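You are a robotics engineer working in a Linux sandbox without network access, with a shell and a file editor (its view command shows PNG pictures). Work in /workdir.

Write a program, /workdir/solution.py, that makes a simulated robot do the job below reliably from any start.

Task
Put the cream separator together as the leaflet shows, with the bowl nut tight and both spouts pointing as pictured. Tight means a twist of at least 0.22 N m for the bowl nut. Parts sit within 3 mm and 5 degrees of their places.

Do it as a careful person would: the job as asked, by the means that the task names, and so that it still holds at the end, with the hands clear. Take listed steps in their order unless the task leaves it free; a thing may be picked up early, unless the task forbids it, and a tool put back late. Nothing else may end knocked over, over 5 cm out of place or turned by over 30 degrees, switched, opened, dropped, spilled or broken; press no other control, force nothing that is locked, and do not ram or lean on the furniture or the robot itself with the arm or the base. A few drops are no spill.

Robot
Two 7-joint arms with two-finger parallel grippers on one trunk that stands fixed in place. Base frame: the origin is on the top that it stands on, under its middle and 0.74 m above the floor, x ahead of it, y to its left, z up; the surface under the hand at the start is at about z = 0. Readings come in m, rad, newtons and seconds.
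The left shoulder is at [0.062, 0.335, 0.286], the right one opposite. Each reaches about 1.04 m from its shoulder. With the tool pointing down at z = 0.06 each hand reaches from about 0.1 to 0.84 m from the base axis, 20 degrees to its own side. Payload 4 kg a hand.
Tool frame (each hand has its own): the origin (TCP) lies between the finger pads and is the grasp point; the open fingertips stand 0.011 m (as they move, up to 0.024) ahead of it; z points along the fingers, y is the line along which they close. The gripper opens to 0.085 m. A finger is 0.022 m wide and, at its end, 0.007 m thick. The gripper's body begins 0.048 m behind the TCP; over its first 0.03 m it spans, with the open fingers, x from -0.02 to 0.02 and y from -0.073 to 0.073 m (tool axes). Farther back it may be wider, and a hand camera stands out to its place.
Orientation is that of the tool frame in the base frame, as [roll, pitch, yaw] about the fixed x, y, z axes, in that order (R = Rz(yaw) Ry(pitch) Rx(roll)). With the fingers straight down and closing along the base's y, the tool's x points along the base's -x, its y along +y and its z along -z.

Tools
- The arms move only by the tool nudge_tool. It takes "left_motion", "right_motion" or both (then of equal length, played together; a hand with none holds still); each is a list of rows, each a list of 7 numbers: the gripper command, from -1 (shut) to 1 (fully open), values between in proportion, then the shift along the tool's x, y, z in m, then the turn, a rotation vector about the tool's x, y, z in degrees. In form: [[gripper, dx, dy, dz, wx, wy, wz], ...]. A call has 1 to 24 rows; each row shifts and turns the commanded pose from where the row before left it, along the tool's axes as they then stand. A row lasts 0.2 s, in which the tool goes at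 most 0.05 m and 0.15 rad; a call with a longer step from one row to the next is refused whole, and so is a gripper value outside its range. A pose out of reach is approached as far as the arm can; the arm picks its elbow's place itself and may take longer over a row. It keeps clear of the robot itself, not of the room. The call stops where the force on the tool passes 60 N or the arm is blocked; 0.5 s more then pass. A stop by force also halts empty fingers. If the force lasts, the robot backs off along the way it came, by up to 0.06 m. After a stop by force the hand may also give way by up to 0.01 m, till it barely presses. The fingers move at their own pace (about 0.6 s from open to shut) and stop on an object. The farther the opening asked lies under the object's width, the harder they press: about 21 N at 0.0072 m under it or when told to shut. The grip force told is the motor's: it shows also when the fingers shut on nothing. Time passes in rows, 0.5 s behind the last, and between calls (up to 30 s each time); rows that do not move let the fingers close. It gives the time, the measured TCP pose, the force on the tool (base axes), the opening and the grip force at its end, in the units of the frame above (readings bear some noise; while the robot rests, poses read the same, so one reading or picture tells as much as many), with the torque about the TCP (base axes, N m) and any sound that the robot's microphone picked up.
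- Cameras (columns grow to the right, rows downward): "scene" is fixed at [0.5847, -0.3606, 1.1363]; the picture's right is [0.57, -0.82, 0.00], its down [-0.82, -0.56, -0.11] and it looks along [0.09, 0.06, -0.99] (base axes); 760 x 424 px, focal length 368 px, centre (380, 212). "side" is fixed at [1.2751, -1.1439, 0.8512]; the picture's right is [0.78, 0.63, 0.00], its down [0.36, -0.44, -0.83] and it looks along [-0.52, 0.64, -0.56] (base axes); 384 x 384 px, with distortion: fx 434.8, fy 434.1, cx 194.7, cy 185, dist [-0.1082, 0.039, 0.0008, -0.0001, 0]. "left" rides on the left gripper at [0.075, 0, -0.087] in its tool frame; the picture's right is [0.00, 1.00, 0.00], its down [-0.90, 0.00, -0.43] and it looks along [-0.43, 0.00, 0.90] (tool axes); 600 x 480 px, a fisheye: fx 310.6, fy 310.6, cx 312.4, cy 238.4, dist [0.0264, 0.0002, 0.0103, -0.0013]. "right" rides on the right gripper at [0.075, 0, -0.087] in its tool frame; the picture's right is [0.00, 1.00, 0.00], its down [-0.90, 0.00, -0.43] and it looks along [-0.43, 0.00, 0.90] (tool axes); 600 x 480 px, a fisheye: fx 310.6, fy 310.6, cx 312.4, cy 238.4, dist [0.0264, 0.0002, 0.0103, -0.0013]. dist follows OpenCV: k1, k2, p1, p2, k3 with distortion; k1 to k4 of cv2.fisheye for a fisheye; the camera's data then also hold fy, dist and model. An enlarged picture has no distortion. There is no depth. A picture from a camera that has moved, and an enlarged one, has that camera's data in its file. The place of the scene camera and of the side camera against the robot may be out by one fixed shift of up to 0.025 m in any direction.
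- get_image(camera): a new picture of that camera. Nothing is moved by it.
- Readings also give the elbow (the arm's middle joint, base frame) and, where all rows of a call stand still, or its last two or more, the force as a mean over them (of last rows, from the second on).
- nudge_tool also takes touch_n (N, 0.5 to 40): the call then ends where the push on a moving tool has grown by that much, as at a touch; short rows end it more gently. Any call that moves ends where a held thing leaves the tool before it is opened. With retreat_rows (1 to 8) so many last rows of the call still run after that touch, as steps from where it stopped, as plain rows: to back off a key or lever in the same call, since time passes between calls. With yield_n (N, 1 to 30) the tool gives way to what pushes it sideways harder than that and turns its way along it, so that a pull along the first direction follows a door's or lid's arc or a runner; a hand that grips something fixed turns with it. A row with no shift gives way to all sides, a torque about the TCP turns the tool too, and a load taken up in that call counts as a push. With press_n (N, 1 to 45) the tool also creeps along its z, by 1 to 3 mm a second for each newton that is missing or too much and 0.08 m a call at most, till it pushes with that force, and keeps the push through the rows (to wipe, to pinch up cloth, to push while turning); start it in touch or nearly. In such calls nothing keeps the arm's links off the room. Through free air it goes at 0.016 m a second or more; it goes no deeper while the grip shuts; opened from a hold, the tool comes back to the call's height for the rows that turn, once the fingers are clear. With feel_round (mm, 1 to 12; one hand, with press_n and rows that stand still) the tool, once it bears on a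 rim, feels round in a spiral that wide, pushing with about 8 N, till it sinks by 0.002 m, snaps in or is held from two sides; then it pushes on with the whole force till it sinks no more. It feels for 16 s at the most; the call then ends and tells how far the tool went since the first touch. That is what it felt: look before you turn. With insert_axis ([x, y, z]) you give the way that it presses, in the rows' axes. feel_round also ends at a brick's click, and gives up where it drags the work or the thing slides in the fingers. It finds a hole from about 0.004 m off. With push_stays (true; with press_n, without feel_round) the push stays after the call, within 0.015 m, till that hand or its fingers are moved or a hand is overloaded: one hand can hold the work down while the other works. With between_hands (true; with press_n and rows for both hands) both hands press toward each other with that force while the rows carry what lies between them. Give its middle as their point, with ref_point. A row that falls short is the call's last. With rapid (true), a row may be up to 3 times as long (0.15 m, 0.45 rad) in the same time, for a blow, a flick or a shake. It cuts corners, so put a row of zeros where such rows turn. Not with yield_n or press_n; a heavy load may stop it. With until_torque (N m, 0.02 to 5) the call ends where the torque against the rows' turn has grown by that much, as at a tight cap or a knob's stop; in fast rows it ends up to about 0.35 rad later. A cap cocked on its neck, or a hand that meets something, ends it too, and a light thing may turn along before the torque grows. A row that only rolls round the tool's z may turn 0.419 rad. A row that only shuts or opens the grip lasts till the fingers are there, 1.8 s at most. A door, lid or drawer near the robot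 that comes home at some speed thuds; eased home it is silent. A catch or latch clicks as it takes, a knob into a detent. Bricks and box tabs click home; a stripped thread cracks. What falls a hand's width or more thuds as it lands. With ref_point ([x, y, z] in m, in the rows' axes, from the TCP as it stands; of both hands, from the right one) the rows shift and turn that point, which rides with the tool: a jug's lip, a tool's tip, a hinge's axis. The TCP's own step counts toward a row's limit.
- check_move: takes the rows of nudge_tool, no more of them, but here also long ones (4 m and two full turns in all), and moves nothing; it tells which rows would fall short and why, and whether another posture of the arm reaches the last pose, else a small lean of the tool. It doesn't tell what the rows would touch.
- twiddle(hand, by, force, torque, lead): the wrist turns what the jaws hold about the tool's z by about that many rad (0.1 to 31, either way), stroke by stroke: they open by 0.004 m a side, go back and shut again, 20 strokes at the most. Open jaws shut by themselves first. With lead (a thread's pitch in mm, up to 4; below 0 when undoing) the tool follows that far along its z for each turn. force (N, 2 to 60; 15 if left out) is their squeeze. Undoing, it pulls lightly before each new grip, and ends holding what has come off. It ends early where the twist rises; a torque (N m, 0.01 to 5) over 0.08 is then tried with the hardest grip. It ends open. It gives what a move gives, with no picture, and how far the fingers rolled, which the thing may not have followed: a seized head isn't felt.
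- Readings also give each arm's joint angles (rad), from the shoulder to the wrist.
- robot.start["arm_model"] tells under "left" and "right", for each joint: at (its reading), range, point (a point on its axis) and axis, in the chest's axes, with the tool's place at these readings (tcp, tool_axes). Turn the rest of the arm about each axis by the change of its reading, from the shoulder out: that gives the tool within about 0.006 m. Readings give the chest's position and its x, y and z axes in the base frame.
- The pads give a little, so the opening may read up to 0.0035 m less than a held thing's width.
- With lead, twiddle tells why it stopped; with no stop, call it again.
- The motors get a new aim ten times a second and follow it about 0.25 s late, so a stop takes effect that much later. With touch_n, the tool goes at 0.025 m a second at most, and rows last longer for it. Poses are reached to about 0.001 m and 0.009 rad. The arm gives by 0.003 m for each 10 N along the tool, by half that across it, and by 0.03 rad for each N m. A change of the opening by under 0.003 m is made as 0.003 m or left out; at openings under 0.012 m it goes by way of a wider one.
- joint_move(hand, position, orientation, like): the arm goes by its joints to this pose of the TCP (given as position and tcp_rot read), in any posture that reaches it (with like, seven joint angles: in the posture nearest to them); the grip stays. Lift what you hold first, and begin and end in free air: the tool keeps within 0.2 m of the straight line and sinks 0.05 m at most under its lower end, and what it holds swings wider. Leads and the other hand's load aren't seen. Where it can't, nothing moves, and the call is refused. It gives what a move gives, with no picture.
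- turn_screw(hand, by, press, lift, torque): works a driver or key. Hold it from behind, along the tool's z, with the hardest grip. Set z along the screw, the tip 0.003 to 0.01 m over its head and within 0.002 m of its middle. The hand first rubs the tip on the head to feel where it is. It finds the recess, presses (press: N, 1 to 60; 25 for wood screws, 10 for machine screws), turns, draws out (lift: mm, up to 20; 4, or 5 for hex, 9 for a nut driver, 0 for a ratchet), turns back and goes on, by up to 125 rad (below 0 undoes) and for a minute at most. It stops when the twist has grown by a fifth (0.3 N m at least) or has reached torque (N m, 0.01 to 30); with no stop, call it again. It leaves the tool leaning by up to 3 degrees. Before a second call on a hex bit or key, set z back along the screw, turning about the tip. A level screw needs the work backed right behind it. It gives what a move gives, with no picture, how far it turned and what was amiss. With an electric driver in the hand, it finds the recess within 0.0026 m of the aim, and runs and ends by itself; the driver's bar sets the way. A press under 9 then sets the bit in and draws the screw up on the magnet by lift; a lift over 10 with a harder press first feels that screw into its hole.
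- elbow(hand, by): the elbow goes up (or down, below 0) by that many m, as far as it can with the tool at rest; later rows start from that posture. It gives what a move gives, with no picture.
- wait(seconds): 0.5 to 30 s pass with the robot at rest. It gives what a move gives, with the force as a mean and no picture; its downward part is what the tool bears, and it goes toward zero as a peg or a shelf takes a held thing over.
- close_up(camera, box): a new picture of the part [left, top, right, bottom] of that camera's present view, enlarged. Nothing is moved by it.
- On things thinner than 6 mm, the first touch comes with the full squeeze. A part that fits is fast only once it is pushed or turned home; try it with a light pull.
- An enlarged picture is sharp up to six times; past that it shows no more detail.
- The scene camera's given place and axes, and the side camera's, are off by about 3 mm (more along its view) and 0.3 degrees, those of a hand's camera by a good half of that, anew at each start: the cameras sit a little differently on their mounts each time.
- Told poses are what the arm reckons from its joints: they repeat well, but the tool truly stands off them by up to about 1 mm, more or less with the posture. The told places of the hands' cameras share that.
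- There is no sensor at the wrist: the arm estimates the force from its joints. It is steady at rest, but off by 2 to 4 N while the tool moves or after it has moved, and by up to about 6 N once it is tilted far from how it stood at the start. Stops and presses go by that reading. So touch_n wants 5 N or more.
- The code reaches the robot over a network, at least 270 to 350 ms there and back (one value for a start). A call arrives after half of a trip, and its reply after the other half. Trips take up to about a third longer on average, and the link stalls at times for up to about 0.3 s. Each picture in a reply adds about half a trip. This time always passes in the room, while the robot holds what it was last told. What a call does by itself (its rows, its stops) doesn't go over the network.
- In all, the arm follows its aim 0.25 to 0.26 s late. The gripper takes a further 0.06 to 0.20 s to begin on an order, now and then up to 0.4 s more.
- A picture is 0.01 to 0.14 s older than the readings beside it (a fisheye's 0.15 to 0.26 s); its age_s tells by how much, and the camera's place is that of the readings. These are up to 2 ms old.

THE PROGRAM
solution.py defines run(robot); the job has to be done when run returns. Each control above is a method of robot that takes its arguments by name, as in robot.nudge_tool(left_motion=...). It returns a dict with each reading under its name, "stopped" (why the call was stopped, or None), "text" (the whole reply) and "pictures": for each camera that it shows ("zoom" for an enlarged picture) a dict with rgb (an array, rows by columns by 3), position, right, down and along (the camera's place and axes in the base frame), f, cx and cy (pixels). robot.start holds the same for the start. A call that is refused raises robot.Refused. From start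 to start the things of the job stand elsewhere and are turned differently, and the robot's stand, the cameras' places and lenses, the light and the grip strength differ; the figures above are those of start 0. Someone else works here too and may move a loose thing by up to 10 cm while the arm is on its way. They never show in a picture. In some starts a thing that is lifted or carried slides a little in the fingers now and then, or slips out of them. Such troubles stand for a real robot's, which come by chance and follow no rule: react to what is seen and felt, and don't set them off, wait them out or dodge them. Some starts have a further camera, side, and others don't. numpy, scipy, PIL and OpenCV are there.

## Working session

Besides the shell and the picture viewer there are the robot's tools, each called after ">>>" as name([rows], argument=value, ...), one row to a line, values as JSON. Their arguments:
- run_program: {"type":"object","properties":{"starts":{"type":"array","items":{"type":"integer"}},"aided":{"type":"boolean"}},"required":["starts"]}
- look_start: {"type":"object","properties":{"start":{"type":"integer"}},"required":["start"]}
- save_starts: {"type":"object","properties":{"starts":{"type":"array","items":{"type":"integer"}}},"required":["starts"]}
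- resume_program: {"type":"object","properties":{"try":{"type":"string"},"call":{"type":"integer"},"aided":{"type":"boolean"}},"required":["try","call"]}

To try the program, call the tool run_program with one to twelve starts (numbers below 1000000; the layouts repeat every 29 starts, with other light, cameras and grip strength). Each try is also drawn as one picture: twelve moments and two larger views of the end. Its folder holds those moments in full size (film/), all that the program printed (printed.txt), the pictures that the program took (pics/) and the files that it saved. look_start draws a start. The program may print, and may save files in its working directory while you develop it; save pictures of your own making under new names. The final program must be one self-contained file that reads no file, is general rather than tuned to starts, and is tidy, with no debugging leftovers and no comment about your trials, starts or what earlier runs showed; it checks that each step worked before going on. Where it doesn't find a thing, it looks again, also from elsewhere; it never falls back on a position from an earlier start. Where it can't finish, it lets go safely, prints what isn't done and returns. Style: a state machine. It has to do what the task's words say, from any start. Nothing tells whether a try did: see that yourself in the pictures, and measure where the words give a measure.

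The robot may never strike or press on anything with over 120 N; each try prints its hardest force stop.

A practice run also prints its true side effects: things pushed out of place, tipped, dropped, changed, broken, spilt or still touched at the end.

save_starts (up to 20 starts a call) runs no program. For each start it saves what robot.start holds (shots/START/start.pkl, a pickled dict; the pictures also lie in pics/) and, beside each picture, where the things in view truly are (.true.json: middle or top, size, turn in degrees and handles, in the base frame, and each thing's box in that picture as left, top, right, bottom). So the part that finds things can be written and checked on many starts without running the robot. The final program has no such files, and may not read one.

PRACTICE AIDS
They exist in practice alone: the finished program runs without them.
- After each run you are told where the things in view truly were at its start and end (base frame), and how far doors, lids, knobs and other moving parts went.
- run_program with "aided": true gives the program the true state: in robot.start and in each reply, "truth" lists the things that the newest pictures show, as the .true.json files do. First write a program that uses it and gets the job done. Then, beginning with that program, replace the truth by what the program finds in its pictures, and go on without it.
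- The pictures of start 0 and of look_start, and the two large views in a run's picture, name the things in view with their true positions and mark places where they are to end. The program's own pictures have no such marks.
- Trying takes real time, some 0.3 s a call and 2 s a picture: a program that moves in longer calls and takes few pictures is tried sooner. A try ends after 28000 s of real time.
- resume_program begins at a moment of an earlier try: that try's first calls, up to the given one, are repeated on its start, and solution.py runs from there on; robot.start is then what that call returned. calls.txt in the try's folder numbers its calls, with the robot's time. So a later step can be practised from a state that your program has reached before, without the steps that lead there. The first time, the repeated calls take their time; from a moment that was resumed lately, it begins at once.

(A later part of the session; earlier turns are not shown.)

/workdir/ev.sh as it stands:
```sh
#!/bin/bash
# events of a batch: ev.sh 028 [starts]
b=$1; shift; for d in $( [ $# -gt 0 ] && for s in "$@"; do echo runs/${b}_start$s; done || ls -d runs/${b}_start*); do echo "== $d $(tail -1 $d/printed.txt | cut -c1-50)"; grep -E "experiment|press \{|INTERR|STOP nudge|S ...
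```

```bash
cd /workdir && cat src/c_hand.py && cat x/debug.py x/slip.py x/loop.py
```

```text
# ------------------------------------------------------------------- hands

DOWN = np.diag([-1.0, 1.0, -1.0])
FULLY_OPEN = 85 * MM
PAD_WIDTH = 22 * MM
CAMERA_IN_TOOL = np.array([0.075, 0.0, -0.087])
SHOULDERS = {"right": np.array([0.062, -0.335, 0.286]), "left": np.array([0.062, 0.335, 0.286])}


def attitude(yaw, lean=0.0):
    """Tool axes with the fingers down and the camera facing yaw; lean raises the camera's gaze."""
    return turn(UP, yaw) @ DOWN @ turn([0, 1, 0], -lean)


def sideways(camera_up):
    """Tool axes with the fingers pointing to the right."""
    return attitude(90, -90) if camera_up else attitude(270, 90)


def tip_and_yaw(axes):
    """Tool axes as a tipping of the fingers (rotation vector) and a yaw within the wrist's range."""
    tip = swing(-UP, axes[:, 2])
    return Rotation.from_matrix(tip).as_rotvec(), wrap(bearing(-(tip.T @ axes)[:, 0]) - 137) + 137


def fingertips(width):
    """How far the fingertips stand ahead of the TCP at an opening."""
    return np.interp(width / MM, [16, 34, 49, 61, 85], [24.0, 23.0, 21.0, 18.4, 11.0]) * MM


def gripper_boxes(width):
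    """The gripper at an opening as boxes in the tool's frame: six for the fingers, four for the body."""
    w, tip = width / 2 / MM, fingertips(width) / MM
    finger = [((-11, w, tip - 38), (11, w + 8, tip)),
              ((-14, w, tip - 46), (14, w + 22, tip - 34)),
              ((-18, w, tip - 62), (18, w + 33, tip - 44))]
    body = [((-20, 0, -110), (20, 62 + w / 4, tip - 68)), ((-20, -62 - w / 4, -110), (20, 0, tip - 68)),
            ((-45, -45, -340), (45, 45, -76)), ((60, -16, -110), (92, 16, -72))]
    return np.array(finger + [((a, -e, c), (d, -b, f)) for (a, b, c), (d, e, f) in finger] + body) * MM


class Interrupted(Exception):
    """A move ended early, or the hand lost what it held."""


class Hand:
    """One arm with its gripper and its camera."""

    def __init__(self, robot, side):
        self.robot, self.side = robot, side
        self.mount = np.zeros(6)
        self.opening = FULLY_OPEN
        self.hold = None    # the width of what the fingers hold
        self.read(robot.start)
        self.lens = robot.start["pictures"][side]
        self.lens_axes = self.axes.T @ np.array([self.lens[k] for k in ("right", "down", "along")]).T

    def read(self, reply):
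        """Takes over the readings of a reply; gives the reason if the call was stopped."""
        self.place = np.array(reply[f"{self.side}_position"], float)
        self.axes = Rotation.from_euler("xyz", reply[f"{self.side}_tcp_rot"]).as_matrix()
        self.width = reply[f"{self.side}_width"]
        self.joints = np.array(reply[f"{self.side}_joint angles"], float)
        stop = reply.get("stopped") or ""
        if self.hold and ("left the tool" in stop or self.width < max(self.hold - 4 * MM, self.hold / 2)):
            self.hold = None
            raise Interrupted("the part left the fingers")
        return stop

    @property
    def yaw(self):
        return tip_and_yaw(self.axes)[1]

    @property
    def lowest(self):
        """The height of the fingertips."""
        return self.place[2] + self.axes[2, 2] * fingertips(self.width)

    def reaches(self, place, axes):
        return np.linalg.norm(place - 0.31 * axes[:, 2] - SHOULDERS[self.side]) < 0.71

    def is_at(self, place, axes, within, degrees):
        twist = np.degrees(Rotation.from_matrix(self.axes.T @ axes).magnitude())
        return np.linalg.norm(place - self.place) < within and twist < degrees

    def relative(self, pose):
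        """A pose in the tool's frame."""
        return Pose((pose.foot - self.place) @ self.axes, pose.axis @ self.axes)

    def row(self, shift=(0, 0, 0), rotation=(0, 0, 0)):
        return [2 * self.opening / FULLY_OPEN - 1, *map(float, shift), *map(float, rotation)]

    def play(self, rows, **options):
        return self.read(self.robot.nudge_tool(**{f"{self.side}_motion": rows}, **options))

    def way(self, stops, pace):
        """Poses (place, axes) that lead from the present one through the stops, up to pace metres apart."""
        poses = [(self.place, self.axes)]
        for goal, goal_axes in stops:
            start, (tip, yaw), (goal_tip, goal_yaw) = poses[-1][0], tip_and_yaw(poses[-1][1]), tip_and_yaw(goal_axes)
            angle = np.hypot(np.radians(goal_yaw - yaw), np.linalg.norm(goal_tip - tip))
            count = int(max(np.linalg.norm(goal - start) / pace, angle / 0.13)) + 1
            for share in np.arange(1, count + 1) / count:
                tipping = Rotation.from_rotvec(tip + share * (goal_tip - tip)).as_matrix()
                poses.append((start + share * (goal - start), tipping @ attitude(yaw + share * (goal_yaw - yaw))))
        return poses

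    def follow(self, poses, **options):
        """Moves along poses; gives the reason if it didn't get to their end."""
        for first in range(0, len(poses) - 1, 24):
            leg = poses[first:first + 25]
            rows = [self.row((goal - place) @ axes, Rotation.from_matrix(axes.T @ goal_axes).as_rotvec(degrees=True))
                    for (place, axes), (goal, goal_axes) in zip(leg, leg[1:])]
            stop = self.play(rows, **options)
            if stop or not self.is_at(*leg[-1], 10 * MM, 6):
                return stop or "out of reach"
        return ""

    def travel(self, *stops, pace=0.04):
        """Moves through free air."""
        stop = self.follow(self.way([*stops, stops[-1]], pace))
        if stop:
            raise Interrupted(stop)

    def lift(self):
        """Goes straight up, well above all things, as far as it gets."""
        if self.place[2] < 0.37:
            self.follow(self.way([(at_height(self.place, 0.38), self.axes)], 0.04))

    def settle(self, place, axes, within):
        """Corrects the pose until the readings are there."""
        for _ in range(3):
            if not self.is_at(place, axes, within, 1.0):
                self.travel((place, axes), pace=0.02)

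    def feel(self, place, pace=4.5 * MM, force=6.0):
        """Moves to a place unless it touches something; tells whether it did."""
        return bool(self.follow(self.way([(place, self.axes)], pace), touch_n=force))

    def close_in(self, place, axes):
        """Goes the last stretch to a grasp, by touch."""
        if not self.feel(place):
            self.settle(place, axes, 1.2 * MM)
        if not self.is_at(place, axes, 4 * MM, 3):
            raise Interrupted("something is in the fingers' way")

    def draw_back(self, point):
        """Opens the fingers and draws them back until they are well clear of a point."""
        self.grip(self.opening or self.width + 14 * MM)
        ahead = self.axes[:, 2]
        self.follow(self.way([(self.place - max(0.11 - (point - self.place) @ ahead, 0) * ahead, self.axes)], 0.012))

    def shut_on(self, width):
        """Shuts the fingers; tells whether they hold something of about this width."""
        self.grip(0)
        return max(width - 5 * MM, 1.5 * MM) < self.width < width + 5 * MM

    def grip(self, opening):
        self.opening, self.hold = float(min(opening, FULLY_OPEN)), None
        self.play([self.row()])

    def stance(self, target, axes, distance, slant=15.0):
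        """The place from which the camera sees the target at a distance, slant degrees off the tool's z."""
        return target - axes @ (CAMERA_IN_TOOL + distance * turn([0, 1, 0], -slant) @ UP)

    def view(self, centre, radius):
        """An enlarged picture of what lies within the radius of a point."""
        place, axes = self.place, self.axes
        right, down, along = (axes @ self.lens_axes).T
        camera = Camera({**self.lens, "position": place + axes @ CAMERA_IN_TOOL,
                         "right": right, "down": down, "along": along}, self.mount)
        uv = camera.pixels(centre + radius * np.vstack([camera.axes.T[:2], -camera.axes.T[:2]]))
        side = int(np.clip(np.ptp(uv, axis=0).max(), 90, camera.size.min()))
        corner = np.clip((uv.min(0) + uv.max(0) - side) / 2, 0, camera.size - side).astype(int)
        reply = self.robot.close_up(camera=self.side, box=[*corner.tolist(), *(corner + side).tolist()])
        fingers = gripper_boxes(self.width)[:6] + np.array([-1.5 * MM, 1.5 * MM])[:, None]
        return View(reply["pictures"]["zoom"], self.mount,
                    lambda points, eye: in_boxes((points - place) @ axes, (eye - place) @ axes, fingers))
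import os, pickle, sys, time, traceback
np.set_printoptions(precision=1, suppress=True, linewidth=250)
_log = open('log.txt', 'w'); _JOB = []; _N = [0]; _CALLS = [0]; _LAST = [{}]
def note(*a):
    s = ' '.join('%.2f' % x if isinstance(x, float) else str(x) for x in a)
    _log.write('[%d] %s\n' % (_CALLS[0], s)); _log.flush()
def _name(shape): return next(n for n, s in globals().items() if s is shape)
_fit = View.fit
def _spy(view, shape, guesses, *a, **k):
    return _report(view, shape, guesses, _fit(view, shape, guesses, *a, **k), sys._getframe(1).f_code.co_name, a, k)
_ft = View.fit_tipped
def _spy2(view, shape, pose, pivot, reach, depth, most=32, behind=(), pinch=None):
    got = _ft(view, shape, pose, pivot, reach, depth, most, behind, pinch)
    return _report(view, shape, [pose], got, sys._getframe(1).f_code.co_name, (pivot, reach, depth, most), dict(behind=behind, pinch=pinch))
View.fit_tipped = _spy2
def _report(view, shape, guesses, pose, who, a, k):
    if who not in ('sightings', 'fit_tipped', '_spy2') and (who != 'dropped_sightings' or pose.support > 0.5):
        note('  fit', who, _name(shape), 'd', (pose.foot - guesses[0].foot) * 1e3, 'at', pose.foot * 1e3, 'tilt %.1f' % pose.tilt, pose.support)
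        os.makedirs('ov', exist_ok=True)
        im = view.rgb[..., ::-1].copy()
        pts, tg = view.edges_of(shape, pose, k.get('behind', ()))
        if len(pts) > 2:
            uv, n = view.normals(pts, tg); off = view.nearest_edges(uv, n, 2.5)
            for (u, v), o in zip(uv, off):
                cv2.circle(im, (int(u * 8), int(v * 8)), 12, (0, 255, 0) if abs(o) < 1.8 else (0, 0, 255), -1, cv2.LINE_AA, 3)
        name = 'ov/%03d_%s_%d' % (_CALLS[0], who, _JOB[0].index)
        while os.path.exists(name + '.jpg'): name += 'b'
        cv2.imwrite(name + '.jpg', im)
        pic = {**view.source, 'rgb': cv2.imencode('.jpg', view.rgb, [1, 97])[1]}
        h = _JOB[0].hand
        pickle.dump(dict(pic=pic, mount=view.mount, shape=_name(shape), guesses=[(g.foot, g.axis) for g in guesses], pose=(pose.foot, pose.axis), support=pose.support,
                         hand=(h.place, h.axes, h.width), args=a[:4], kw={a: b for a, b in k.items() if a != 'behind'},
                         behind=[(_name(sh), p.foot, p.axis) for sh, p in k.get('behind', ())]), open(name + '.pkl', 'wb'))
    return pose
View.fit = _spy
_mt = measure_turn
def measure_turn(view, part, **k):
    ok = _mt(view, part, **k)
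    if sys._getframe(1).f_code.co_name != 'sightings': note('  turn', _name(part.shape), ok, float(part.turn))
    return ok
_vinit = View.__init__
def _vi(self, picture, mount, *a, **k):
    _vinit(self, picture, mount, *a, **k); self.source, self.mount = picture, mount.copy()
View.__init__ = _vi
class _Robot:
    def __init__(s, r): s._r = r; s.start = r.start; s.Refused = r.Refused
    def __getattr__(s, n):
        f = getattr(s._r, n)
        def g(**k):
            _CALLS[0] += 1
            try: r = f(**k)
            except s.Refused as e:
                note('  REFUSED', n, str(e)[:300]); raise
            t = r.get('text', '')
            if 'right_position' in r: _LAST[0] = r
            stop = str(r.get('stopped') or '')
            if 'changed by as much' in stop: note('  touch', np.array(r['right_position']) * 1e3, np.array(r['right_ft_force']))
            elif stop: note('  STOP', n, stop[:200])
            if n == 'twiddle': note('  twiddle', t[t.find('fingers rolled'):][:300].replace('\n', ' | '), np.array(r['right_position']) * 1e3)
            elif 'feel_round' in k or 'press_n' in k: note('  press', {a: b for a, b in k.items() if 'motion' not in a}, np.array(r['right_position']) * 1e3, r['right_tcp_rot'], r['right_ft_force'], ' | '.join(l for l in t.split('\n') if not l.startswith(('left_', 'right_', 'chest', 'time')))[:400])
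            else:
                for w in ('thud', 'click', 'crack', 'sound', 'short by'):
                    if w in t:
                        i = t.index(w); note('  TEXT', n, t[max(0, i - 100):i + 60].replace('\n', ' ')); break
            return r
        return g
def _trace(name):
    f = getattr(Assembly, name)
    def g(self):
        _JOB[:] = [self]
        i = self.index
        try: nxt = f(self)
        except Interrupted as e:
            note('%s(%d) INTERRUPTED' % (name, i), str(e)[:120], self.hand.place * 1e3, 'w %.1f' % (self.hand.width * 1e3), self.hand.joints); raise
        more = []
        if name == 'locate' and self.grasp: more = [self.grasp.hand.side, self.grasp.yaw, self.grasp.side, self.grasp.aligned, float(self.grasp.final_yaw)]
        if name == 'pick': more = ['w %.1f' % (self.hand.width * 1e3)]
        if name == 'insert' and self.held: more = [(self.held_pose().foot - self.on_axis(self.step.seat)) * 1e3, 'w %.1f' % (self.hand.width * 1e3)]
        if name in ('pick', 'release'): more += [np.round(np.degrees(self.hand.joints)).astype(int)]
        if name == 'calibrate': more = [self.right.mount * 1e3]
        if name in ('survey', 'search'): more = ['%s %d,%d,%d' % (_name(p.shape), *p.pose.foot * 1e3) for p in self.loose]
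        note('%s(%d) -> %s t=%.0f' % (name, i, nxt.name, _LAST[0].get('time', 0)), *more)
        return nxt
    setattr(Assembly, name, g)
for _s in State:
    if _s is not State.END: _trace(_s.name.lower())
def run(robot):
    Assembly(_Robot(robot)).run()
import random
_SL = dict(left=None, done=set(), rng=None)
_pk = Assembly.pick
def _pick(self):
    if self.index not in _SL['done']:
        _SL['done'].add(self.index)
        if _SL['rng'].random() < _SL['p'].get(self.index, 0.3): _SL["left"] = _SL["rng"].randint(4, 17)
    return _pk(self)
Assembly.pick = _pick
_al = Assembly.align
def _align(self):
    _SL['left'] = None
    return _al(self)
Assembly.align = _align
_pl = Hand.play
def _play(self, rows, **k):
    if self.hold and _SL['left'] is not None and not k:
        if len(rows) < _SL['left']:
            _SL['left'] -= len(rows)
        else:
            n, _SL['left'] = _SL['left'], None
            rows = [list(r) for r in rows[:n + 1]]
            self.opening = min(self.width + 0.006, 0.085)
            for r in rows[-2:]: r[0] = 2 * self.opening / 0.085 - 1
            self.hold = None
            _pl(self, rows)
            note('experiment: dropped', _name(_JOB[0].part.shape), self.side, _JOB[0].held_pose().foot * 1e3)
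            raise Interrupted('dropped on purpose')
    return _pl(self, rows, **k)
Hand.play = _play
def run(robot):
    _SL['rng'] = random.Random(int(abs(robot.start['left_position'][0] * 1e4) + abs(robot.start['right_position'][1] * 1e4)) + int(robot.start['pictures']['scene']['rgb'].sum()))
    _SL['p'] = {0: .25, 1: .25, 2: .3, **{i: .2 for i in range(3, 9)}, 9: .4, 10: .4, 11: .4, 12: .5, 13: .5, 14: .5, 15: .5, 16: .6, 17: .8}
    Assembly(_Robot(robot)).run()
_ca = Assembly.carry
_PL = dict(n=0)
def _carry(self):
    if self.index != 17 or self.is_held_wrong(): return _ca(self)
    note('experiment: plug held well', self.measure_held().support)
    _PL['n'] += 1
    if _PL['n'] > 3:
        self.index = 18; self.held = None; self.hand.hold = None
        return State.FINISH
    self.tries.clear(); self.bad_grasps.clear(); self.tries[State.PICK] = 1
    if _PL['n'] > 1:
        _SL['left'] = None
        self.fly(at_height(_PL['home'], 0.13) + [0.04, 0.04, 0], attitude(180))
    else: _PL['home'] = self.hand.place.copy()
    _SL['left'] = _SL['rng'].randint(4, 12)
    self.fly(at_height(self.stand.pose.foot, 0.36), attitude(180))
    return State.CARRY
Assembly.carry = _carry
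_cho = Assembly.choose
def _choose(self):
    if self.index == 9: self.index = 17; self.loose = [p for p in self.loose]
    return _cho(self)
Assembly.choose = _choose
_wa = Assembly.wanted.fget
Assembly.wanted = property(lambda self: _wa(self) if self.index < 17 else Counter(s.shape for s in STEPS[9:]))
_ve = Assembly.verify
Assembly.verify = lambda self: State.CHOOSE if self.index == 17 else _ve(self)
def run(robot):
    _SL['rng'] = random.Random(int(abs(robot.start['left_position'][0] * 1e4) + abs(robot.start['right_position'][1] * 1e4)) + int(robot.start['pictures']['scene']['rgb'].sum()))
    _SL['p'] = {**{i: 0 for i in range(18)}, **{i: 1 for i in range(3, 9)}}
    Assembly(_Robot(robot)).run()
```

```bash
cd /workdir && cat src/d_table.py src/b_parts.py
```

```text
# ------------------------------------------------------------------- table

LEVELS = np.array([0.0, 10.0, 22.5]) * MM   # the table, the trays, the pegs
SPOUTS = (SKIM, CREAM)
TIPPY = (GASKET, DISTRIBUTOR, DISC, COPPER, NUT, FLOAT)     # light parts, that may come to lie aslant


@dataclass(eq=False)
class Part:
    """A part that has been seen. Its turn is the bearing of a spout's tube or of the stand's front."""
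    shape: Shape
    pose: Pose
    turn: float = 0.0

    @property
    def middle(self):
        return self.pose.along(self.shape.height / 2)

    @property
    def top(self):
        return self.pose.along(self.shape.height)

    @property
    def extent(self):
        """Radius about its axis within which all of it lies."""
        return TUBE[1, 0] + TUBE_RADIUS if self.shape in SPOUTS else self.shape.radius

    @property
    def is_pegged(self):
        return self.shape is PLUG or self.pose.foot[2] > LEVELS[1] + 5 * MM

    def points(self):
        """Points all over it."""
        points = [circle(radius, z, int(12 + 600 * self.shape.radius)) for radius, z in self.shape.section]
        if self.shape is STAND:
            points.append(GEARS)
        if self.shape in SPOUTS:
            points += [np.linspace(*TUBE, 8) + np.array([0.003, y, TUBE_RADIUS]) for y in (-TUBE_RADIUS, TUBE_RADIUS)]
        return self.pose.foot + np.vstack(points) @ (swing(UP, self.pose.axis) @ turn(UP, self.turn)).T


def credit(view, shape, pose):
    """How well a picture bears out a part at a pose: its edges' support, less for a wrong colour
    and for a part that shows only in part."""
    shape, frame = shape.drawing(pose), swing(UP, pose.axis)
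    points = pose.foot + shape.outline((view.eye - pose.foot) @ frame)[0] @ frame.T
    tint = view.tint(shape, pose)
    coloured = tint is not None and COLOURS[shape.colour](*tint)
    return pose.support * min(1.0, view.clear(points).mean() + 0.25) * (1.0 if coloured else 0.6)


def measure_turn(view, part, spread=180):
    """Measures the bearing of a spout's tube or of the stand's front, within spread
    degrees of what it was; tells whether it showed."""
    lines = PLATE if part.shape is STAND else tube_edges
    behind = [(part.shape, part.pose)]
    rough, _ = view.best_turn(lines, part.pose, part.turn + np.arange(-spread, spread, 1.5), behind)
    if part.shape is STAND:
        back = np.linspace((-76, -55, 7), (-76, 55, 7), 12) * MM
        rough = max((rough, rough + 180), key=lambda angle: log_colour(
            sample(view.rgb, view.pixels(part.pose.foot + back @ turn(UP, angle).T)))[0])
    angle, share = view.best_turn(lines, part.pose, rough + np.arange(-11, 11, 0.25), behind)
    if share > 0.3:
        part.turn = wrap(angle)
    return share > 0.3


def sightings(view, wanted):
    """What a picture may show of the wanted parts (shape: count), as (credit, part)."""
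    plan, found = Plan(view), []
    for shape, count in wanted.items():
        for guesses in plan.search(shape, LEVELS[:1] if shape is STAND else LEVELS, 5 + count):
            part = Part(shape, view.fit(shape, guesses, reach=2 * MM, depth=0, slack=1.5 * MM))
            merit = credit(view, shape, part.pose)
            if merit > 0.5:
                if shape in (STAND, *SPOUTS):
                    measure_turn(view, part)
                found.append((merit, part))
    return found


def fallen_poses(shape, middle):
    """The poses in which a part may lie that has fallen over."""
    fall = FALLS.get(shape)
    return Pose(middle - shape.height / 2 * UP).tipped(middle, fall.tilts, fall.step) if fall else []


def dropped_sightings(view, shape, centre):
    """What a picture may show, round about a point, of a part that lies aslant or has fallen over."""
    found = []
    for offset in product(np.arange(-0.1, 0.11, 0.05), repeat=2):
        place = at_height(centre[:2] + offset, 0.02)
        aslant = Pose(place).tipped(place, range(0, 37, 12), 12) if shape in TIPPY else []
        for guesses in filter(None, (aslant, fallen_poses(shape, place - 3 * MM * UP))):
            pose = view.fit(shape, guesses, reach=0.027, depth=0, slack=0.01, lean=10.0)
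            found.append((credit(view, shape, pose), Part(shape, pose)))
    return [sighting for sighting in found if sighting[0] > 0.5]


def peg_under(part):
    """Points on top of the peg or the holder that a part stands on at first."""
    radius, height = (28, 29) if part.shape is GASKET else (13, 35)
    return at_height(part.pose.foot, 0) + circle(radius * MM, height * MM, 20)


def sort_out(seen, wanted, known):
    """The likeliest of the sightings, no more than are wanted, clear of each other and of the known parts."""
    found = []
    for _, part in sorted(seen, key=lambda sighting: -sighting[0]):
        taken = sum(other.shape is part.shape for other in found)
        free = all(apart(part.middle, other.middle) > 0.75 * max(part.shape.radius, other.shape.radius) + 5 * MM
                   for other in [*known, *found])
        if free and taken < wanted[part.shape]:
            found.append(part)
    return found


def clearance(points, place, axes, opening):
    """The least gap between the points and a gripper that comes straight down to a pose."""
    points = points[np.hypot(*(points - place + 0.1 * axes[:, 2])[:, :2].T) < 0.2]
    gaps = [1.0]
    for drop in np.arange(0, 0.081, 0.02):
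        local = (points - place - drop * UP) @ axes
        for low, high in gripper_boxes(opening):
            outside = np.maximum(low - local, local - high)
            gap = np.linalg.norm(np.maximum(outside, 0), axis=1) + np.minimum(outside.max(1), 0)
            gaps.append(gap.min(initial=1.0))
    return min(gaps)


def headroom(points, place, radius):
    """The height above which something of this radius, under a gripper, is clear of the points round a place."""
    off = np.hypot(*(points - place)[:, :2].T)
    return float(np.max(points[:, 2] - 1.5 * np.maximum(off - radius, 0), initial=0.04))


# ------------------------------------------------------------------- parts

def vessel(height, inside):
    """Cross-section of a part with a skirt, that stacks on the rim of the one below."""
    return [(55, 0), (58, 0), (58, 12), (53.8, 12), (53.8, height), (51.8, height), *inside, (55, 10)]


STAND = Shape([(0, 60), (54, 60), (54, 81.5), (48.8, 81.5), (48.8, 70), (12, 70), (12, 75.5), (0, 75.5)],
              rings=[(53.6, 81.5), (48.8, 81.5), (11.8, 75.5)], colour="red", patches=[(30, 70), (51, 81.5)])
BOTTOM = Shape([(0, 0), (31, 0), (31, 7), (25, 7), (25, 14), (23.5, 15), (8, 15), (8, 85), (6.4, 87), (0, 87)],
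               rings=[(30.6, 7), (23.4, 15.2), (25, 14), (6.4, 86.8), (31, 1)], walls=[(8, 22, 72)],
               colour="steel", patches=[(17, 15)])
GASKET = Shape([(25.7, 0), (30.5, 0), (30.5, 4), (25.7, 4)],
               rings=[(30.4, 3.5), (26, 3.4), (25.6, 0.6), (30.4, 0.6)], colour="black", patches=[(28.2, 4)])
DISTRIBUTOR = Shape([(8.6, 0), (23.5, 0), (23.5, 2), (14, 12.4), (10.8, 12.4), (10.8, 42.5), (9.6, 44.5), (8.6, 44.5)],
                    rings=[(23.4, 2.2), (14, 12.4), (8.6, 44.4), (9.6, 44.5)], walls=[(10.8, 16, 40)],
                    colour="brass", patches=[(19, 7)])
DISC = Shape([(22, 0), (24.5, 0), (24.5, 1.7), (14.4, 12), (11.4, 12), (11.4, 10.5)],
             rings=[(24.4, 1.7), (14.4, 12), (11.4, 12)], colour="steel", patches=[(19.5, 6.8)],
             fallen=Shape([(24.5, 0), (24.5, 1.7), (14.4, 12), (11.4, 12), (11.4, 10), (14.5, 10)],
                          rings=[(24.3, 0.8), (14.5, 9.7), (11.4, 10.3)], colour="steel", patches=[(19, 4)]))
COPPER = Shape([(22, 0), (24.5, 0), (24.5, 2), (14.5, 12.5), (14.5, 24.7), (11.4, 24.7), (11.4, 10.5)],
               rings=[(24.4, 2), (14.4, 24.7), (11.4, 24.7)], colour="copper", patches=[(19.5, 7.3)])
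HOOD = Shape([(26, 0), (30, 0), (30, 34), (18.6, 47.6), (18.6, 57.4), (8.6, 57.4), (8.6, 54), (15, 54), (15, 46),
              (26, 33)],
             rings=[(8.6, 57.4), (17.8, 57.4), (29.8, 33.8), (29.8, 0.8)], walls=[(29.9, 4, 30)],
             colour="steel", patches=[(13, 57.4), (24, 41.2)])
NUT = Shape([(8.4, 0), (17, 0), (17, 13), (15.8, 14.2), (8.4, 14.2)],
            rings=[(8.45, 14.1), (15.9, 14.1), (8.4, 0.3), (16.9, 1.2)], colour="brass", patches=[(12, 14.2)])
SKIM = Shape(vessel(46, [(51.8, 13), (38, 13), (34.7, 30.3), (32.8, 30.3), (35, 10)]),
             rings=[(51.5, 45.1), (53.3, 45.1), (34.6, 29.1), (32.8, 30.2), (57.3, 10.5)],
             colour="blue", patches=[(44, 13), (51.8, 38)])
CREAM = Shape(vessel(60, [(51.6, 12), (36, 12), (24, 34.8), (21.8, 34.8), (34, 10)]),
              rings=[(51.3, 60), (53, 60), (23.9, 34.2), (21.7, 34.2), (57.6, 1)],
              colour="cream", patches=[(44, 12), (51.6, 50)])
CHAMBER = Shape(vessel(36, [(51.8, 11.5), (26, 11.5), (26, 15.3), (24, 15.3), (24, 11.5), (3.7, 11.5), (3.7, 10)]),
                rings=[(52, 34.6), (53.1, 35.7), (3.8, 10.3), (24, 14.6), (25.8, 14.2), (56.6, 10.4)],
                colour="steel", patches=[(38, 11.5)])
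FLOAT = Shape([(0, 0), (22, 0), (22, 11), (6, 11), (6, 23), (0, 23)],
              rings=[(21.7, 11), (5.9, 22), (21.9, 3)], walls=[(6, 13, 21)], colour="white", patches=[(15, 11)])
TANK = Shape([(55, 0), (58, 0), (58, 12), (76.5, 35), (76.5, 69.6), (73.5, 69.6), (73.5, 36), (54, 11.5), (10.2, 11.5),
              (10.2, 31), (8, 31), (6, 25), (6, 10), (55, 10)],
             rings=[(73.5, 69.6), (76.5, 69.6), (54, 11.5), (10.2, 31), (8, 31)], colour="steel", patches=[(35, 11.5)])
PLUG = Shape([(0, 0), (5, 0), (5, 63), (11, 63), (11, 77), (8, 80), (0, 80)],
             rings=[(10.8, 76.2), (10.7, 62.8)], walls=[(11, 64, 75), (5, 22, 55)], colour="dark", patches=[(5, 80)],
             fallen=Shape([(0, 0), (4.8, 0), (4.8, 60), (8, 60), (11, 63), (11, 77), (8, 80), (0, 80)],
                          rings=[(4, 0), (8, 80)], colour="yellow", patches=[(4.8, 15), (4.8, 30), (4.8, 45)],
                          walls=[(4.7, 3, 20), (4.7, 22, 39), (4.7, 41, 58), (10.8, 64, 69), (10.8, 71, 76)]))

# Straight edges of the stand's base plate, with its front (away from the crank) along x.
PLATE = np.array([[(61.7, -62, 7), (61.7, 62, 7)], [(56, 67.8, 7), (-78, 67.8, 7)], [(56, -67.8, 7), (-78, -67.8, 7)],
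                  [(-84, -62, 7), (-84, -45, 7)], [(-84, 62, 7), (-84, 45, 7)]]) * MM
# The tops of its spindle, its gear housing and its crank.
GEARS = np.array([(0, 0, 96)] + [(x, y, 100) for x in (-55, -70, -85) for y in (-42, -20, 0, 20, 42)]
                 + [(x, y, 95) for x in (-95, -120, -150) for y in (-45, 0, 45)]) * MM
# The middle line of a spout's tube.
TUBE = np.array([(62, 0, 20.5), (104, 0, 14)]) * MM
TUBE_RADIUS = 7.5 * MM


def tube_edges(eye):
    """The two sides of a spout's tube as the eye sees them, with the tube along x."""
    side = unit(np.cross(TUBE[1] - TUBE[0], eye - TUBE[0])) * TUBE_RADIUS
    return np.array([TUBE + side, TUBE - side])


COLOURS = {
    "red": lambda red, blue, light: red > 0.45,
    "copper": lambda red, blue, light: red > 0.35 and blue < -0.3,
    "brass": lambda red, blue, light: blue < -0.25,
    "yellow": lambda red, blue, light: blue < -0.7,
    "steel": lambda red, blue, light: red < 0.45 and blue > -0.7,
    "white": lambda red, blue, light: red < 0.4 and blue > -0.5 and light > 4.2,
    "cream": lambda red, blue, light: red < 0.4 and blue < -0.1,
    "blue": lambda red, blue, light: blue > red + 0.1,
    "dark": lambda red, blue, light: red < 0.45 and light - 3 * blue < 5.05,
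    "black": lambda red, blue, light: red < 0.45 and blue > -0.6 and light < 4.7,
}


@dataclass(frozen=True)
class Step:
    """One picture of the leaflet. Heights are those of the part's foot above the table, in mm."""
    name: str
    shape: Shape
    seat: float             # where it ends
    gate: float             # where it begins to fit closely
    guide: Shape = STAND    # what it is centred on
    width: float = 0.0      # thickness between the pads
    tips: float = 0.0       # height of the fingertips above its foot
    wall: float = 0.0       # radius of the wall, for a part that is taken by its wall
    lean: float = 0.0       # degrees by which the hand leans to pass the bowl's post
    tube: float = None      # degrees from the stand's front to the spout's tube
    short: float = 0.0      # how far above its seat the hand's straight way ends


LOOSENING = Step("gasket", GASKET, 83, 92, width=61, tips=-2.5)
STEPS = [
    Step("bowl bottom", BOTTOM, 76.3, 96, width=16, tips=28),
    Step("gasket", GASKET, 83, 92, width=5.5, tips=-1.5, wall=28, lean=-50, short=7.5),
    Step("distributor", DISTRIBUTOR, 90.3, 163, width=21.6, tips=17),
    *[Step(f"cone disc {n + 1}", DISC, 94 + 3.25 * n, 135, width=49, tips=-3, short=4) for n in range(6)],
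    Step("top disc", COPPER, 113.3, 135, width=29, tips=14.5),
    Step("hood", HOOD, 86.8, 125, width=60, tips=18),
    Step("bowl nut", NUT, 144, 163, width=34, tips=3, short=11.6),
    Step("skim milk spout", SKIM, 73.9, 82, width=3, tips=34, wall=52.7, tube=-55),
    Step("cream spout", CREAM, 112.2, 120, SKIM, width=3, tips=42, wall=52.5, tube=55),
    Step("float chamber", CHAMBER, 163.7, 172, CREAM, width=3, tips=19, wall=52.7),
    Step("float", FLOAT, 174.6, 179, CHAMBER, width=12, tips=13),
    Step("tank", TANK, 190.3, 200, CHAMBER, width=4, tips=46, wall=75),
    Step("plug", PLUG, 203, 223, TANK, width=22, tips=62),
]


@dataclass(frozen=True)
class Fall:
    """How a part lies when it has fallen over, and at which heights on it (mm) the hands take it then."""
    tilts: tuple
    step: float     # degrees between two guesses of its axis
    right: float
    left: float
    width: float    # its thickness where the left hand takes it


FALLS = {DISC: Fall((180, 168, 156), 12, right=1, left=1, width=49), PLUG: Fall((86,), 4, right=70, left=29, width=10)}
```

```bash
cd /workdir && grep -v "^\[[0-9]*\]   fit dropped" runs/036_start5/log.txt | sed -n '/verify(2)/,$p' | cut -c1-210 | head -120
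```

```text
[124] verify(2) -> CHOOSE t=342
[124] choose(3) -> LOCATE t=342
[126]   fit measure DISC d [-1.1 -1.1  0.2] at [ 580.7 -489.7   23.7] tilt 0.1 0.93
[126]   fit measure DISC d [-0.4 -0.2  0.5] at [ 580.3 -489.9   23. ] tilt 0.2 0.91
[126] locate(3) -> APPROACH t=347 right 180 0 False 180.00
[129]   fit approach DISC d [0.6 0.2 1.1] at [ 580.9 -489.7   23.6] tilt 0.1 0.89
[129] approach(3) -> PICK t=352
[131] pick(3) -> CARRY t=356 w 48.6 [-17  46  -1  84   1  50  17]
[132] experiment: dropped DISC right [ 560.4 -361.7  112.2]
[132] carry(3) INTERRUPTED dropped on purpose [ 561.  -361.6  130.4] w 54.4 [-0.1  0.6 -0.   1.6  0.   0.9  0.1]
[134] recover(3) -> SEARCH t=362
[136] search(3) -> CHOOSE t=364 TANK 467,167,8 DISC 581,-567,23 DISC 667,-646,24 PLUG 494,-647,9 DISC 668,-567,23 NUT 580,-333,21 DISC 581,-647,23 DISC 667,-491,23 COPPER 581,-412,23 HOOD 495,-568,11 CREAM 646,
[136] choose(3) -> LOCATE t=364
[138]   fit measure DISC d [0.4 0.1 2.5] at [ 569.4 -386.9   30. ] tilt 52.1 0.77
[138] locate(3) -> APPROACH t=374 right 120 0 False 120.00
[141]   fit approach DISC d [ 1.3 -0.6  0.9] at [ 570.7 -387.6   30.9] tilt 51.9 0.65
[141] approach(3) -> PICK t=378
[143] pick(3) -> CARRY t=382 w 48.6 [  1  42  12  91 -11  49 -44]
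[145]   fit measure_guide STAND d [ 0.4 -1.2 -0.5] at [ 535.9 -190.6    0.7] tilt 0.1 0.74
[145] carry(3) -> ALIGN t=386
[146]   fit measure_held DISC d [ 0.9 -0.7 -0. ] at [ 536.2 -190.1  185.3] tilt 0.4 0.62
[147]   fit measure_held DISC d [  3.1   1.1 -10.6] at [ 538.4 -188.3  174.7] tilt 0.3 0.86
[147]   fit measure_held DISC d [-1.6 21.8 15.8] at [ 533.6 -167.6  201.1] tilt 10.7 0.87
[147] align(3) -> SET_DOWN t=386
[148] set_down(3) INTERRUPTED out of reach [657.8 -54.1  71.9] w 48.6 [ 0.1  1.3 -0.   0.5 -0.6  1.6 -1.1]
[149] recover(3) -> SET_DOWN t=395
[150] set_down(3) INTERRUPTED out of reach [655.7 -52.3  63.2] w 48.6 [ 0.1  1.3 -0.1  0.6 -0.6  1.6 -1.1]
[151] recover(3) -> SET_DOWN t=400
[152] set_down(3) INTERRUPTED out of reach [655.9 -54.3  63.1] w 48.6 [ 0.1  1.3 -0.1  0.6 -0.6  1.6 -1.1]
[153] recover(3) -> SET_DOWN t=405
[154] set_down(3) INTERRUPTED out of reach [655.3 -54.4  63.4] w 48.6 [ 0.1  1.3 -0.1  0.6 -0.6  1.6 -1.1]
[155] recover(3) -> SET_DOWN t=410
[156] set_down(3) INTERRUPTED out of reach [655.5 -54.7  63.2] w 48.6 [ 0.1  1.3 -0.   0.6 -0.6  1.6 -1.1]
[157] recover(3) -> SET_DOWN t=416
[158] set_down(3) INTERRUPTED out of reach [656.4 -54.9  63.1] w 48.6 [ 0.1  1.3 -0.1  0.5 -0.6  1.6 -1.1]
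[159] recover(3) -> SET_DOWN t=421
[160] set_down(3) INTERRUPTED out of reach [655.1 -54.8  63. ] w 48.6 [ 0.1  1.3 -0.1  0.6 -0.6  1.6 -1.1]
[161] recover(3) -> SET_DOWN t=426
[162] set_down(3) INTERRUPTED out of reach [655.2 -54.9  63.1] w 48.6 [ 0.1  1.3 -0.1  0.5 -0.6  1.6 -1.1]
[163] recover(3) -> SET_DOWN t=431
[164] set_down(3) INTERRUPTED out of reach [655.4 -55.3  63.2] w 48.6 [ 0.1  1.3 -0.1  0.6 -0.6  1.6 -1.1]
[165] set_down(3) INTERRUPTED out of reach [655.9 -54.8  63.1] w 48.6 [ 0.1  1.3 -0.1  0.5 -0.6  1.6 -1.1]
[165] give_up(3) INTERRUPTED out of reach [655.9 -54.8  63.1] w 48.6 [ 0.1  1.3 -0.1  0.5 -0.6  1.6 -1.1]
[166] set_down(3) INTERRUPTED out of reach [655.5 -55.2  62.9] w 48.6 [ 0.1  1.3 -0.1  0.6 -0.6  1.6 -1.1]
[166] give_up(3) INTERRUPTED out of reach [655.5 -55.2  62.9] w 48.6 [ 0.1  1.3 -0.1  0.6 -0.6  1.6 -1.1]
[167]   STOP nudge_tool stopped in row 13 (right hand): the force on the tool passed its limit at 64 N (the readings are from after the stop); the commanded pose is now the measured one
[167] set_down(3) INTERRUPTED stopped in row 13 (right hand): the force on the tool passed its limit at 64 N (the readings are from after the stop); t [655.5 -56.   63.6] w 48.6 [ 0.1  1.3 -0.1  0.6 -0.6  1.6 -
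[167] give_up(3) INTERRUPTED stopped in row 13 (right hand): the force on the tool passed its limit at 64 N (the readings are from after the stop); t [655.5 -56.   63.6] w 48.6 [ 0.1  1.3 -0.1  0.6 -0.6  1.6 -1
[168] set_down(3) INTERRUPTED out of reach [655.5 -54.4  63.1] w 48.6 [ 0.1  1.3 -0.1  0.6 -0.6  1.6 -1.1]
[168] give_up(3) INTERRUPTED out of reach [655.5 -54.4  63.1] w 48.6 [ 0.1  1.3 -0.1  0.6 -0.6  1.6 -1.1]
```

```bash
cd /workdir && grep -E "survey\(" runs/036_start5/log.txt | cut -c1-700; ls runs/036_start5 runs/036_start5/film; W=170 ./ev.sh 036 4 1
```

```text
[18] survey(0) -> CALIBRATE t=106 TANK 467,167,8 DISC 581,-488,23 DISC 581,-567,23 DISC 667,-646,24 PLUG 494,-647,9 DISTRIBUTOR 495,-491,11 DISC 668,-567,23 BOTTOM 496,-413,20 NUT 580,-333,21 DISC 581,-647,23 DISC 667,-491,23 COPPER 581,-412,23 HOOD 495,-568,11 GASKET 666,-335,23 CREAM 646,187,10 CHAMBER 448,-18,9 FLOAT 667,-412,10 SKIM 644,-18,9
runs/036_start5:
calls.txt
film
film.png
log.txt
ov
pics
printed.txt
solution.py

runs/036_start5/film:
00_0s.png
01_30s.png
02_66s.png
03_106s.png
04_136s.png
05_160s.png
06_199s.png
07_236s.png
08_289s.png
09_340s.png
10_399s.png
11_449s.png
== runs/036_start4 Not done: plug
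[54]   STOP nudge_tool stopped in row 2 (right hand): the held thing left the tool; the commanded pose is now the measured one
[64]   STOP nudge_tool stopped in row 4 (right hand): the held thing left the tool; the commanded pose is now the measured one
[64] carry(1) INTERRUPTED the part left the fingers [ 655.  -338.1  163.6] w 0.0 [-0.9  1.  -0.8  1.5 -0.4  0.7  1.7]
[66] recover(1) -> SEARCH t=221
[68] search(1) -> CHOOSE t=225 DISC 589,-490,22 DISTRIBUTOR 505,-486,9 TANK 474,162,9 DISC 670,-572,22 DISC 666,-650,22 DISC 585,-568,22 DISC 674,-494,22 HOOD 500,-565,9 
[74]   STOP nudge_tool stopped in row 2 (right hand): the held thing left the tool; the commanded pose is now the measured one
[126] experiment: dropped DISC right [ 563.8 -338.8  120.9]
[126] carry(3) INTERRUPTED dropped on purpose [ 563.8 -338.8  139. ] w 55.6 [-0.   0.6 -0.   1.6  0.   1.   0. ]
[128] recover(3) -> SEARCH t=349
[130] search(3) -> CHOOSE t=352 TANK 474,162,9 DISC 670,-572,22 DISC 666,-650,22 DISC 585,-568,22 DISC 674,-494,22 HOOD 500,-565,9 DISC 582,-646,22 COPPER 593,-413,22 PLU
[137]   STOP nudge_tool stopped in row 4 (right hand): the held thing left the tool; the commanded pose is now the measured one
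[137] pick(3) INTERRUPTED the part left the fingers [ 562.5 -371.    55.3] w 16.4 [ 0.1  0.8  0.3  1.6 -0.3  0.8 -1.2]
[139] recover(3) -> SEARCH t=371
[141] search(3) -> CHOOSE t=375 TANK 474,162,9 DISC 670,-572,22 DISC 666,-650,22 DISC 585,-568,22 DISC 674,-494,22 HOOD 500,-565,9 DISC 582,-646,22 COPPER 593,-413,22 PLU
[147]   STOP nudge_tool stopped in row 3 (right hand): the held thing left the tool; the commanded pose is now the measured one
[147] pick(3) INTERRUPTED the part left the fingers [ 558.3 -369.4   49.2] w 0.0 [-0.3  0.8 -0.3  1.6  0.3  0.8  1.4]
[149] recover(3) -> SEARCH t=396
[160] search(3) -> CHOOSE t=472 DISC 671,-493,22 DISC 665,-648,22 DISC 580,-645,22 DISC 667,-571,23 DISC 583,-568,22 HOOD 498,-565,9 COPPER 589,-412,22 DISC 557,-370,9 PL
[167]   STOP nudge_tool stopped in row 3 (right hand): the held thing left the tool; the commanded pose is now the measured one
[167] pick(3) INTERRUPTED the part left the fingers [ 558.1 -370.4   47.8] w 0.0 [ 0.1  0.8  0.3  1.7 -0.3  0.8 -1.2]
[169] recover(3) -> SEARCH t=510
[171] search(3) -> CHOOSE t=515 DISC 671,-493,22 DISC 665,-648,22 DISC 580,-645,22 DISC 667,-571,23 DISC 583,-568,22 HOOD 498,-565,9 COPPER 589,-412,22 PLUG 494,-642,9 FL
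[175] approach(3) INTERRUPTED something is in the fingers' way [ 558.9 -368.5   41.7] w 63.2 [-0.1  0.8  0.   1.7 -0.   0.7 -0.1]
[180] approach(3) INTERRUPTED something is in the fingers' way [ 557.8 -369.1   50. ] w 63.2 [-0.1  0.8 -0.1  1.6  0.1  0.7  0.3]
[213] experiment: dropped DISC right [ 644.7 -432.5   80.7]
[213] carry(4) INTERRUPTED dropped on purpose [ 644.5 -432.4   98.6] w 55.6 [-0.1  0.9  0.2  1.2 -0.2  1.1  0.3]
[215] recover(4) -> SEARCH t=618
[217] search(4) -> CHOOSE t=620 DISC 665,-648,22 DISC 580,-645,22 DISC 667,-571,23 DISC 583,-568,22 HOOD 498,-565,9 COPPER 589,-412,22 PLUG 494,-642,9 FLOAT 674,-415,9 NU
[243] experiment: dropped DISC right [ 580.8 -546.8   93. ]
[243] carry(5) INTERRUPTED dropped on purpose [ 581.  -546.6  111.8] w 55.6 [-0.2  0.8  0.3  1.4 -0.3  1.   0.6]
[245] recover(5) -> SEARCH t=680
[247] search(5) -> CHOOSE t=683 DISC 665,-648,22 DISC 580,-645,22 DISC 667,-571,23 HOOD 498,-565,9 COPPER 589,-412,22 PLUG 494,-642,9 FLOAT 674,-415,9 NUT 592,-333,9 CHAM
[274] experiment: dropped DISC right [ 667.6 -571.8   52.5]
[274] pick(6) INTERRUPTED dropped on purpose [ 668.5 -571.7   70.5] w 55.6 [-0.2  1.1  0.3  0.9 -0.3  1.2  0.5]
[276] recover(6) -> SEARCH t=744
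[278] search(6) -> CHOOSE t=746 DISC 665,-648,22 DISC 580,-645,22 HOOD 498,-565,9 COPPER 589,-412,22 PLUG 494,-642,9 FLOAT 674,-415,9 NUT 592,-333,9 CHAMBER 455,-22,10 SK
[304] experiment: dropped DISC right [ 561.4 -416.8  121.2]
[304] carry(7) INTERRUPTED dropped on purpose [ 561.6 -416.9  139.9] w 54.4 [ 0.   0.6  0.4  1.5 -0.3  1.   0.4]
[306] recover(7) -> SEARCH t=808
[308] search(7) -> CHOOSE t=811 DISC 665,-648,22 HOOD 498,-565,9 COPPER 589,-412,22 PLUG 494,-642,9 FLOAT 674,-415,9 NUT 592,-333,9 CHAMBER 455,-22,10 SKIM 652,-19,9 TANK
[336] experiment: dropped DISC right [ 602.2 -418.3  120.9]
[336] carry(8) INTERRUPTED dropped on purpose [ 601.7 -418.3  139. ] w 55.2 [ 0.   0.7  0.3  1.4 -0.3  1.1  0.4]
[338] recover(8) -> SEARCH t=872
[340] search(8) -> CHOOSE t=875 HOOD 498,-565,9 COPPER 589,-412,22 PLUG 494,-642,9 FLOAT 674,-415,9 NUT 592,-333,9 CHAMBER 455,-22,10 SKIM 652,-19,9 TANK 474,162,9 CREAM 
[368] experiment: plug held well 0.69
[369] experiment: dropped PLUG right [ 501.6 -578.1   96.5]
[370]   TEXT nudge_tool n: [0.0001, -0.0002, 0.2859] chest axes: [[1.0, 0.0, 0.0], [0.0, 1.0, 0.0], [0.0, 0.0, 1.0]] heard: thud
[371]   TEXT nudge_tool n: [0.0001, -0.0002, 0.2859] chest axes: [[1.0, 0.0, 0.0], [0.0, 1.0, 0.0], [0.0, 0.0, 1.0]] heard: thud, thud, thud
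[371] recover(17) -> SEARCH t=935
[389] search(17) -> CHOOSE t=1090 TANK 473,162,9 HOOD 498,-564,9 COPPER 587,-410,22 CREAM 652,183,10 CHAMBER 453,-17,0 NUT 593,-333,10 FLOAT 673,-414,9 SKIM 652,-22,10
[389] choose(17) -> SEARCH t=1090
[411] search(17) -> CHOOSE t=1289 TANK 475,163,9 HOOD 497,-564,9 CREAM 654,184,11 NUT 593,-332,9 COPPER 587,-410,22 FLOAT 673,-413,9 SKIM 653,-21,10 CHAMBER 455,-21,9
[411] choose(17) -> SEARCH t=1289
[432] search(17) -> CHOOSE t=1489 TANK 474,162,9 HOOD 498,-565,9 COPPER 587,-410,22 CREAM 653,183,10 CHAMBER 454,-18,0 SKIM 652,-22,10 NUT 593,-333,10 FLOAT 673,-414,9
[432] choose(17) -> SEARCH t=1489
[453] search(17) -> CHOOSE t=1681 TANK 475,163,9 HOOD 498,-564,9 CREAM 655,184,11 NUT 593,-332,10 COPPER 587,-410,22 SKIM 653,-21,10 FLOAT 673,-414,9 CHAMBER 457,-22,10
[453] choose(17) -> SEARCH t=1681
[474] search(17) -> GIVE_UP t=1867 TANK 474,162,9 HOOD 498,-564,9 COPPER 587,-410,22 CREAM 652,183,10 SKIM 651,-22,10 FLOAT 673,-414,9 NUT 593,-332,10 CHAMBER 454,-17,0
== runs/036_start1 The separator is assembled.
[107] experiment: dropped DISC right [ 559.3 -482.9   52.4]
[107] pick(3) INTERRUPTED dropped on purpose [ 559.5 -482.7   69.9] w 54.4 [-0.4  0.8 -0.1  1.6  0.1  0.8  0.7]
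[109] recover(3) -> SEARCH t=308
[111] search(3) -> CHOOSE t=312 COPPER 563,-407,22 TANK 446,157,9 DISC 639,-568,22 DISC 643,-490,22 DISC 554,-563,22 DISC 550,-640,22 DISC 634,-645,22 CREAM 623,191,11 HO
[135] experiment: dropped DISC right [ 644.2 -489.3   52.7]
[135] pick(4) INTERRUPTED dropped on purpose [ 643.2 -489.3   70.7] w 54.4 [-0.2  0.9  0.1  1.2 -0.   1.   0.3]
[137] recover(4) -> SEARCH t=367
[139] search(4) -> CHOOSE t=370 COPPER 563,-407,22 TANK 446,157,9 DISC 639,-568,22 DISC 554,-563,22 DISC 550,-640,22 DISC 634,-645,22 CREAM 623,191,11 HOOD 469,-557,9 NUT
[166] experiment: dropped DISC right [ 547.9 -397.8  113.1]
[166] carry(5) INTERRUPTED dropped on purpose [ 547.9 -397.7  131. ] w 54.4 [-0.1  0.6  0.1  1.6 -0.1  0.9  0.2]
[168] recover(5) -> SEARCH t=434
[170] search(5) -> CHOOSE t=436 COPPER 563,-407,22 TANK 446,157,9 DISC 639,-568,22 DISC 550,-640,22 DISC 634,-645,22 CREAM 623,191,11 HOOD 469,-557,9 NUT 568,-329,9 SKIM 
[218]   TEXT nudge_tool ion: [-0.0001, -0.0, 0.2858] chest axes: [[1.0, 0.0, 0.0], [0.0, 1.0, 0.0], [0.0, 0.0, 1.0]] heard: thud
[218] experiment: dropped DISC right [ 575.8 -323.2  141.1]
[218] carry(6) INTERRUPTED dropped on purpose [ 575.8 -323.1  159.6] w 54.4 [ 0.1  0.6  0.1  1.5 -0.1  1.   0. ]
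[220] recover(6) -> SEARCH t=551
[222] search(6) -> CHOOSE t=553 COPPER 563,-407,22 TANK 446,157,9 DISC 550,-640,22 DISC 634,-645,22 CREAM 623,191,11 HOOD 469,-557,9 NUT 568,-329,9 SKIM 638,-13,11 CHAMBE
[268] experiment: dropped DISC right [ 548.7 -591.7  112.4]
[268] carry(7) INTERRUPTED dropped on purpose [ 549.1 -591.6  130.9] w 54.4 [-0.4  0.7  0.1  1.4 -0.1  1.   0.6]
[270] recover(7) -> SEARCH t=659
[272] search(7) -> CHOOSE t=662 COPPER 563,-407,22 TANK 446,157,9 DISC 634,-645,22 CREAM 623,191,11 HOOD 469,-557,9 NUT 568,-329,9 SKIM 638,-13,11 CHAMBER 439,-25,0 FLOAT
[283] align(7) -> SET_DOWN t=688
[294] pick(7) -> LOCATE t=716 w 60.5 [-12  36  -3 109   2  36   8]
[319] experiment: dropped DISC right [ 582.2 -394.1  128.9]
[319] carry(8) INTERRUPTED dropped on purpose [ 582.1 -394.1  146.8] w 54.4 [-0.1  0.7  0.   1.5  0.   1.   0.1]
[321] recover(8) -> SEARCH t=768
[323] search(8) -> CHOOSE t=770 COPPER 563,-407,22 TANK 446,157,9 CREAM 623,191,11 HOOD 469,-557,9 NUT 568,-329,9 SKIM 638,-13,11 CHAMBER 439,-25,0 FLOAT 648,-412,9 PLUG 
[370] experiment: plug held well 0.75
[371]   TEXT nudge_tool ion: [-0.0001, -0.0, 0.2858] chest axes: [[1.0, 0.0, 0.0], [0.0, 1.0, 0.0], [0.0, 0.0, 1.0]] heard: thud
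[371] experiment: dropped PLUG right [ 475.8 -571.3   97.2]
[373] recover(17) -> SEARCH t=878
[375] search(17) -> CHOOSE t=880 COPPER 563,-407,22 TANK 446,157,9 CREAM 623,191,11 HOOD 469,-557,9 NUT 568,-329,9 SKIM 638,-13,11 CHAMBER 439,-25,0 FLOAT 648,-412,9 PLUG
[400] experiment: plug held well 0.70
[403]   TEXT nudge_tool ion: [-0.0001, -0.0, 0.2858] chest axes: [[1.0, 0.0, 0.0], [0.0, 1.0, 0.0], [0.0, 0.0, 1.0]] heard: thud
[403] experiment: dropped PLUG right [ 514. -490.  104.]
[405] recover(17) -> SEARCH t=957
[407] search(17) -> CHOOSE t=960 COPPER 563,-407,22 TANK 446,157,9 CREAM 623,191,11 HOOD 469,-557,9 NUT 568,-329,9 SKIM 638,-13,11 CHAMBER 439,-25,0 FLOAT 648,-412,9 PLUG
[432] experiment: plug held well 0.73
[435]   TEXT nudge_tool ion: [-0.0001, -0.0, 0.2858] chest axes: [[1.0, 0.0, 0.0], [0.0, 1.0, 0.0], [0.0, 0.0, 1.0]] heard: thud
[435] experiment: dropped PLUG right [ 512.1 -488.   106.7]
[437] recover(17) -> SEARCH t=1042
[439] search(17) -> CHOOSE t=1044 COPPER 563,-407,22 TANK 446,157,9 CREAM 623,191,11 HOOD 469,-557,9 NUT 568,-329,9 SKIM 638,-13,11 CHAMBER 439,-25,0 FLOAT 648,-412,9 PLU
[464] experiment: plug held well 0.73
```

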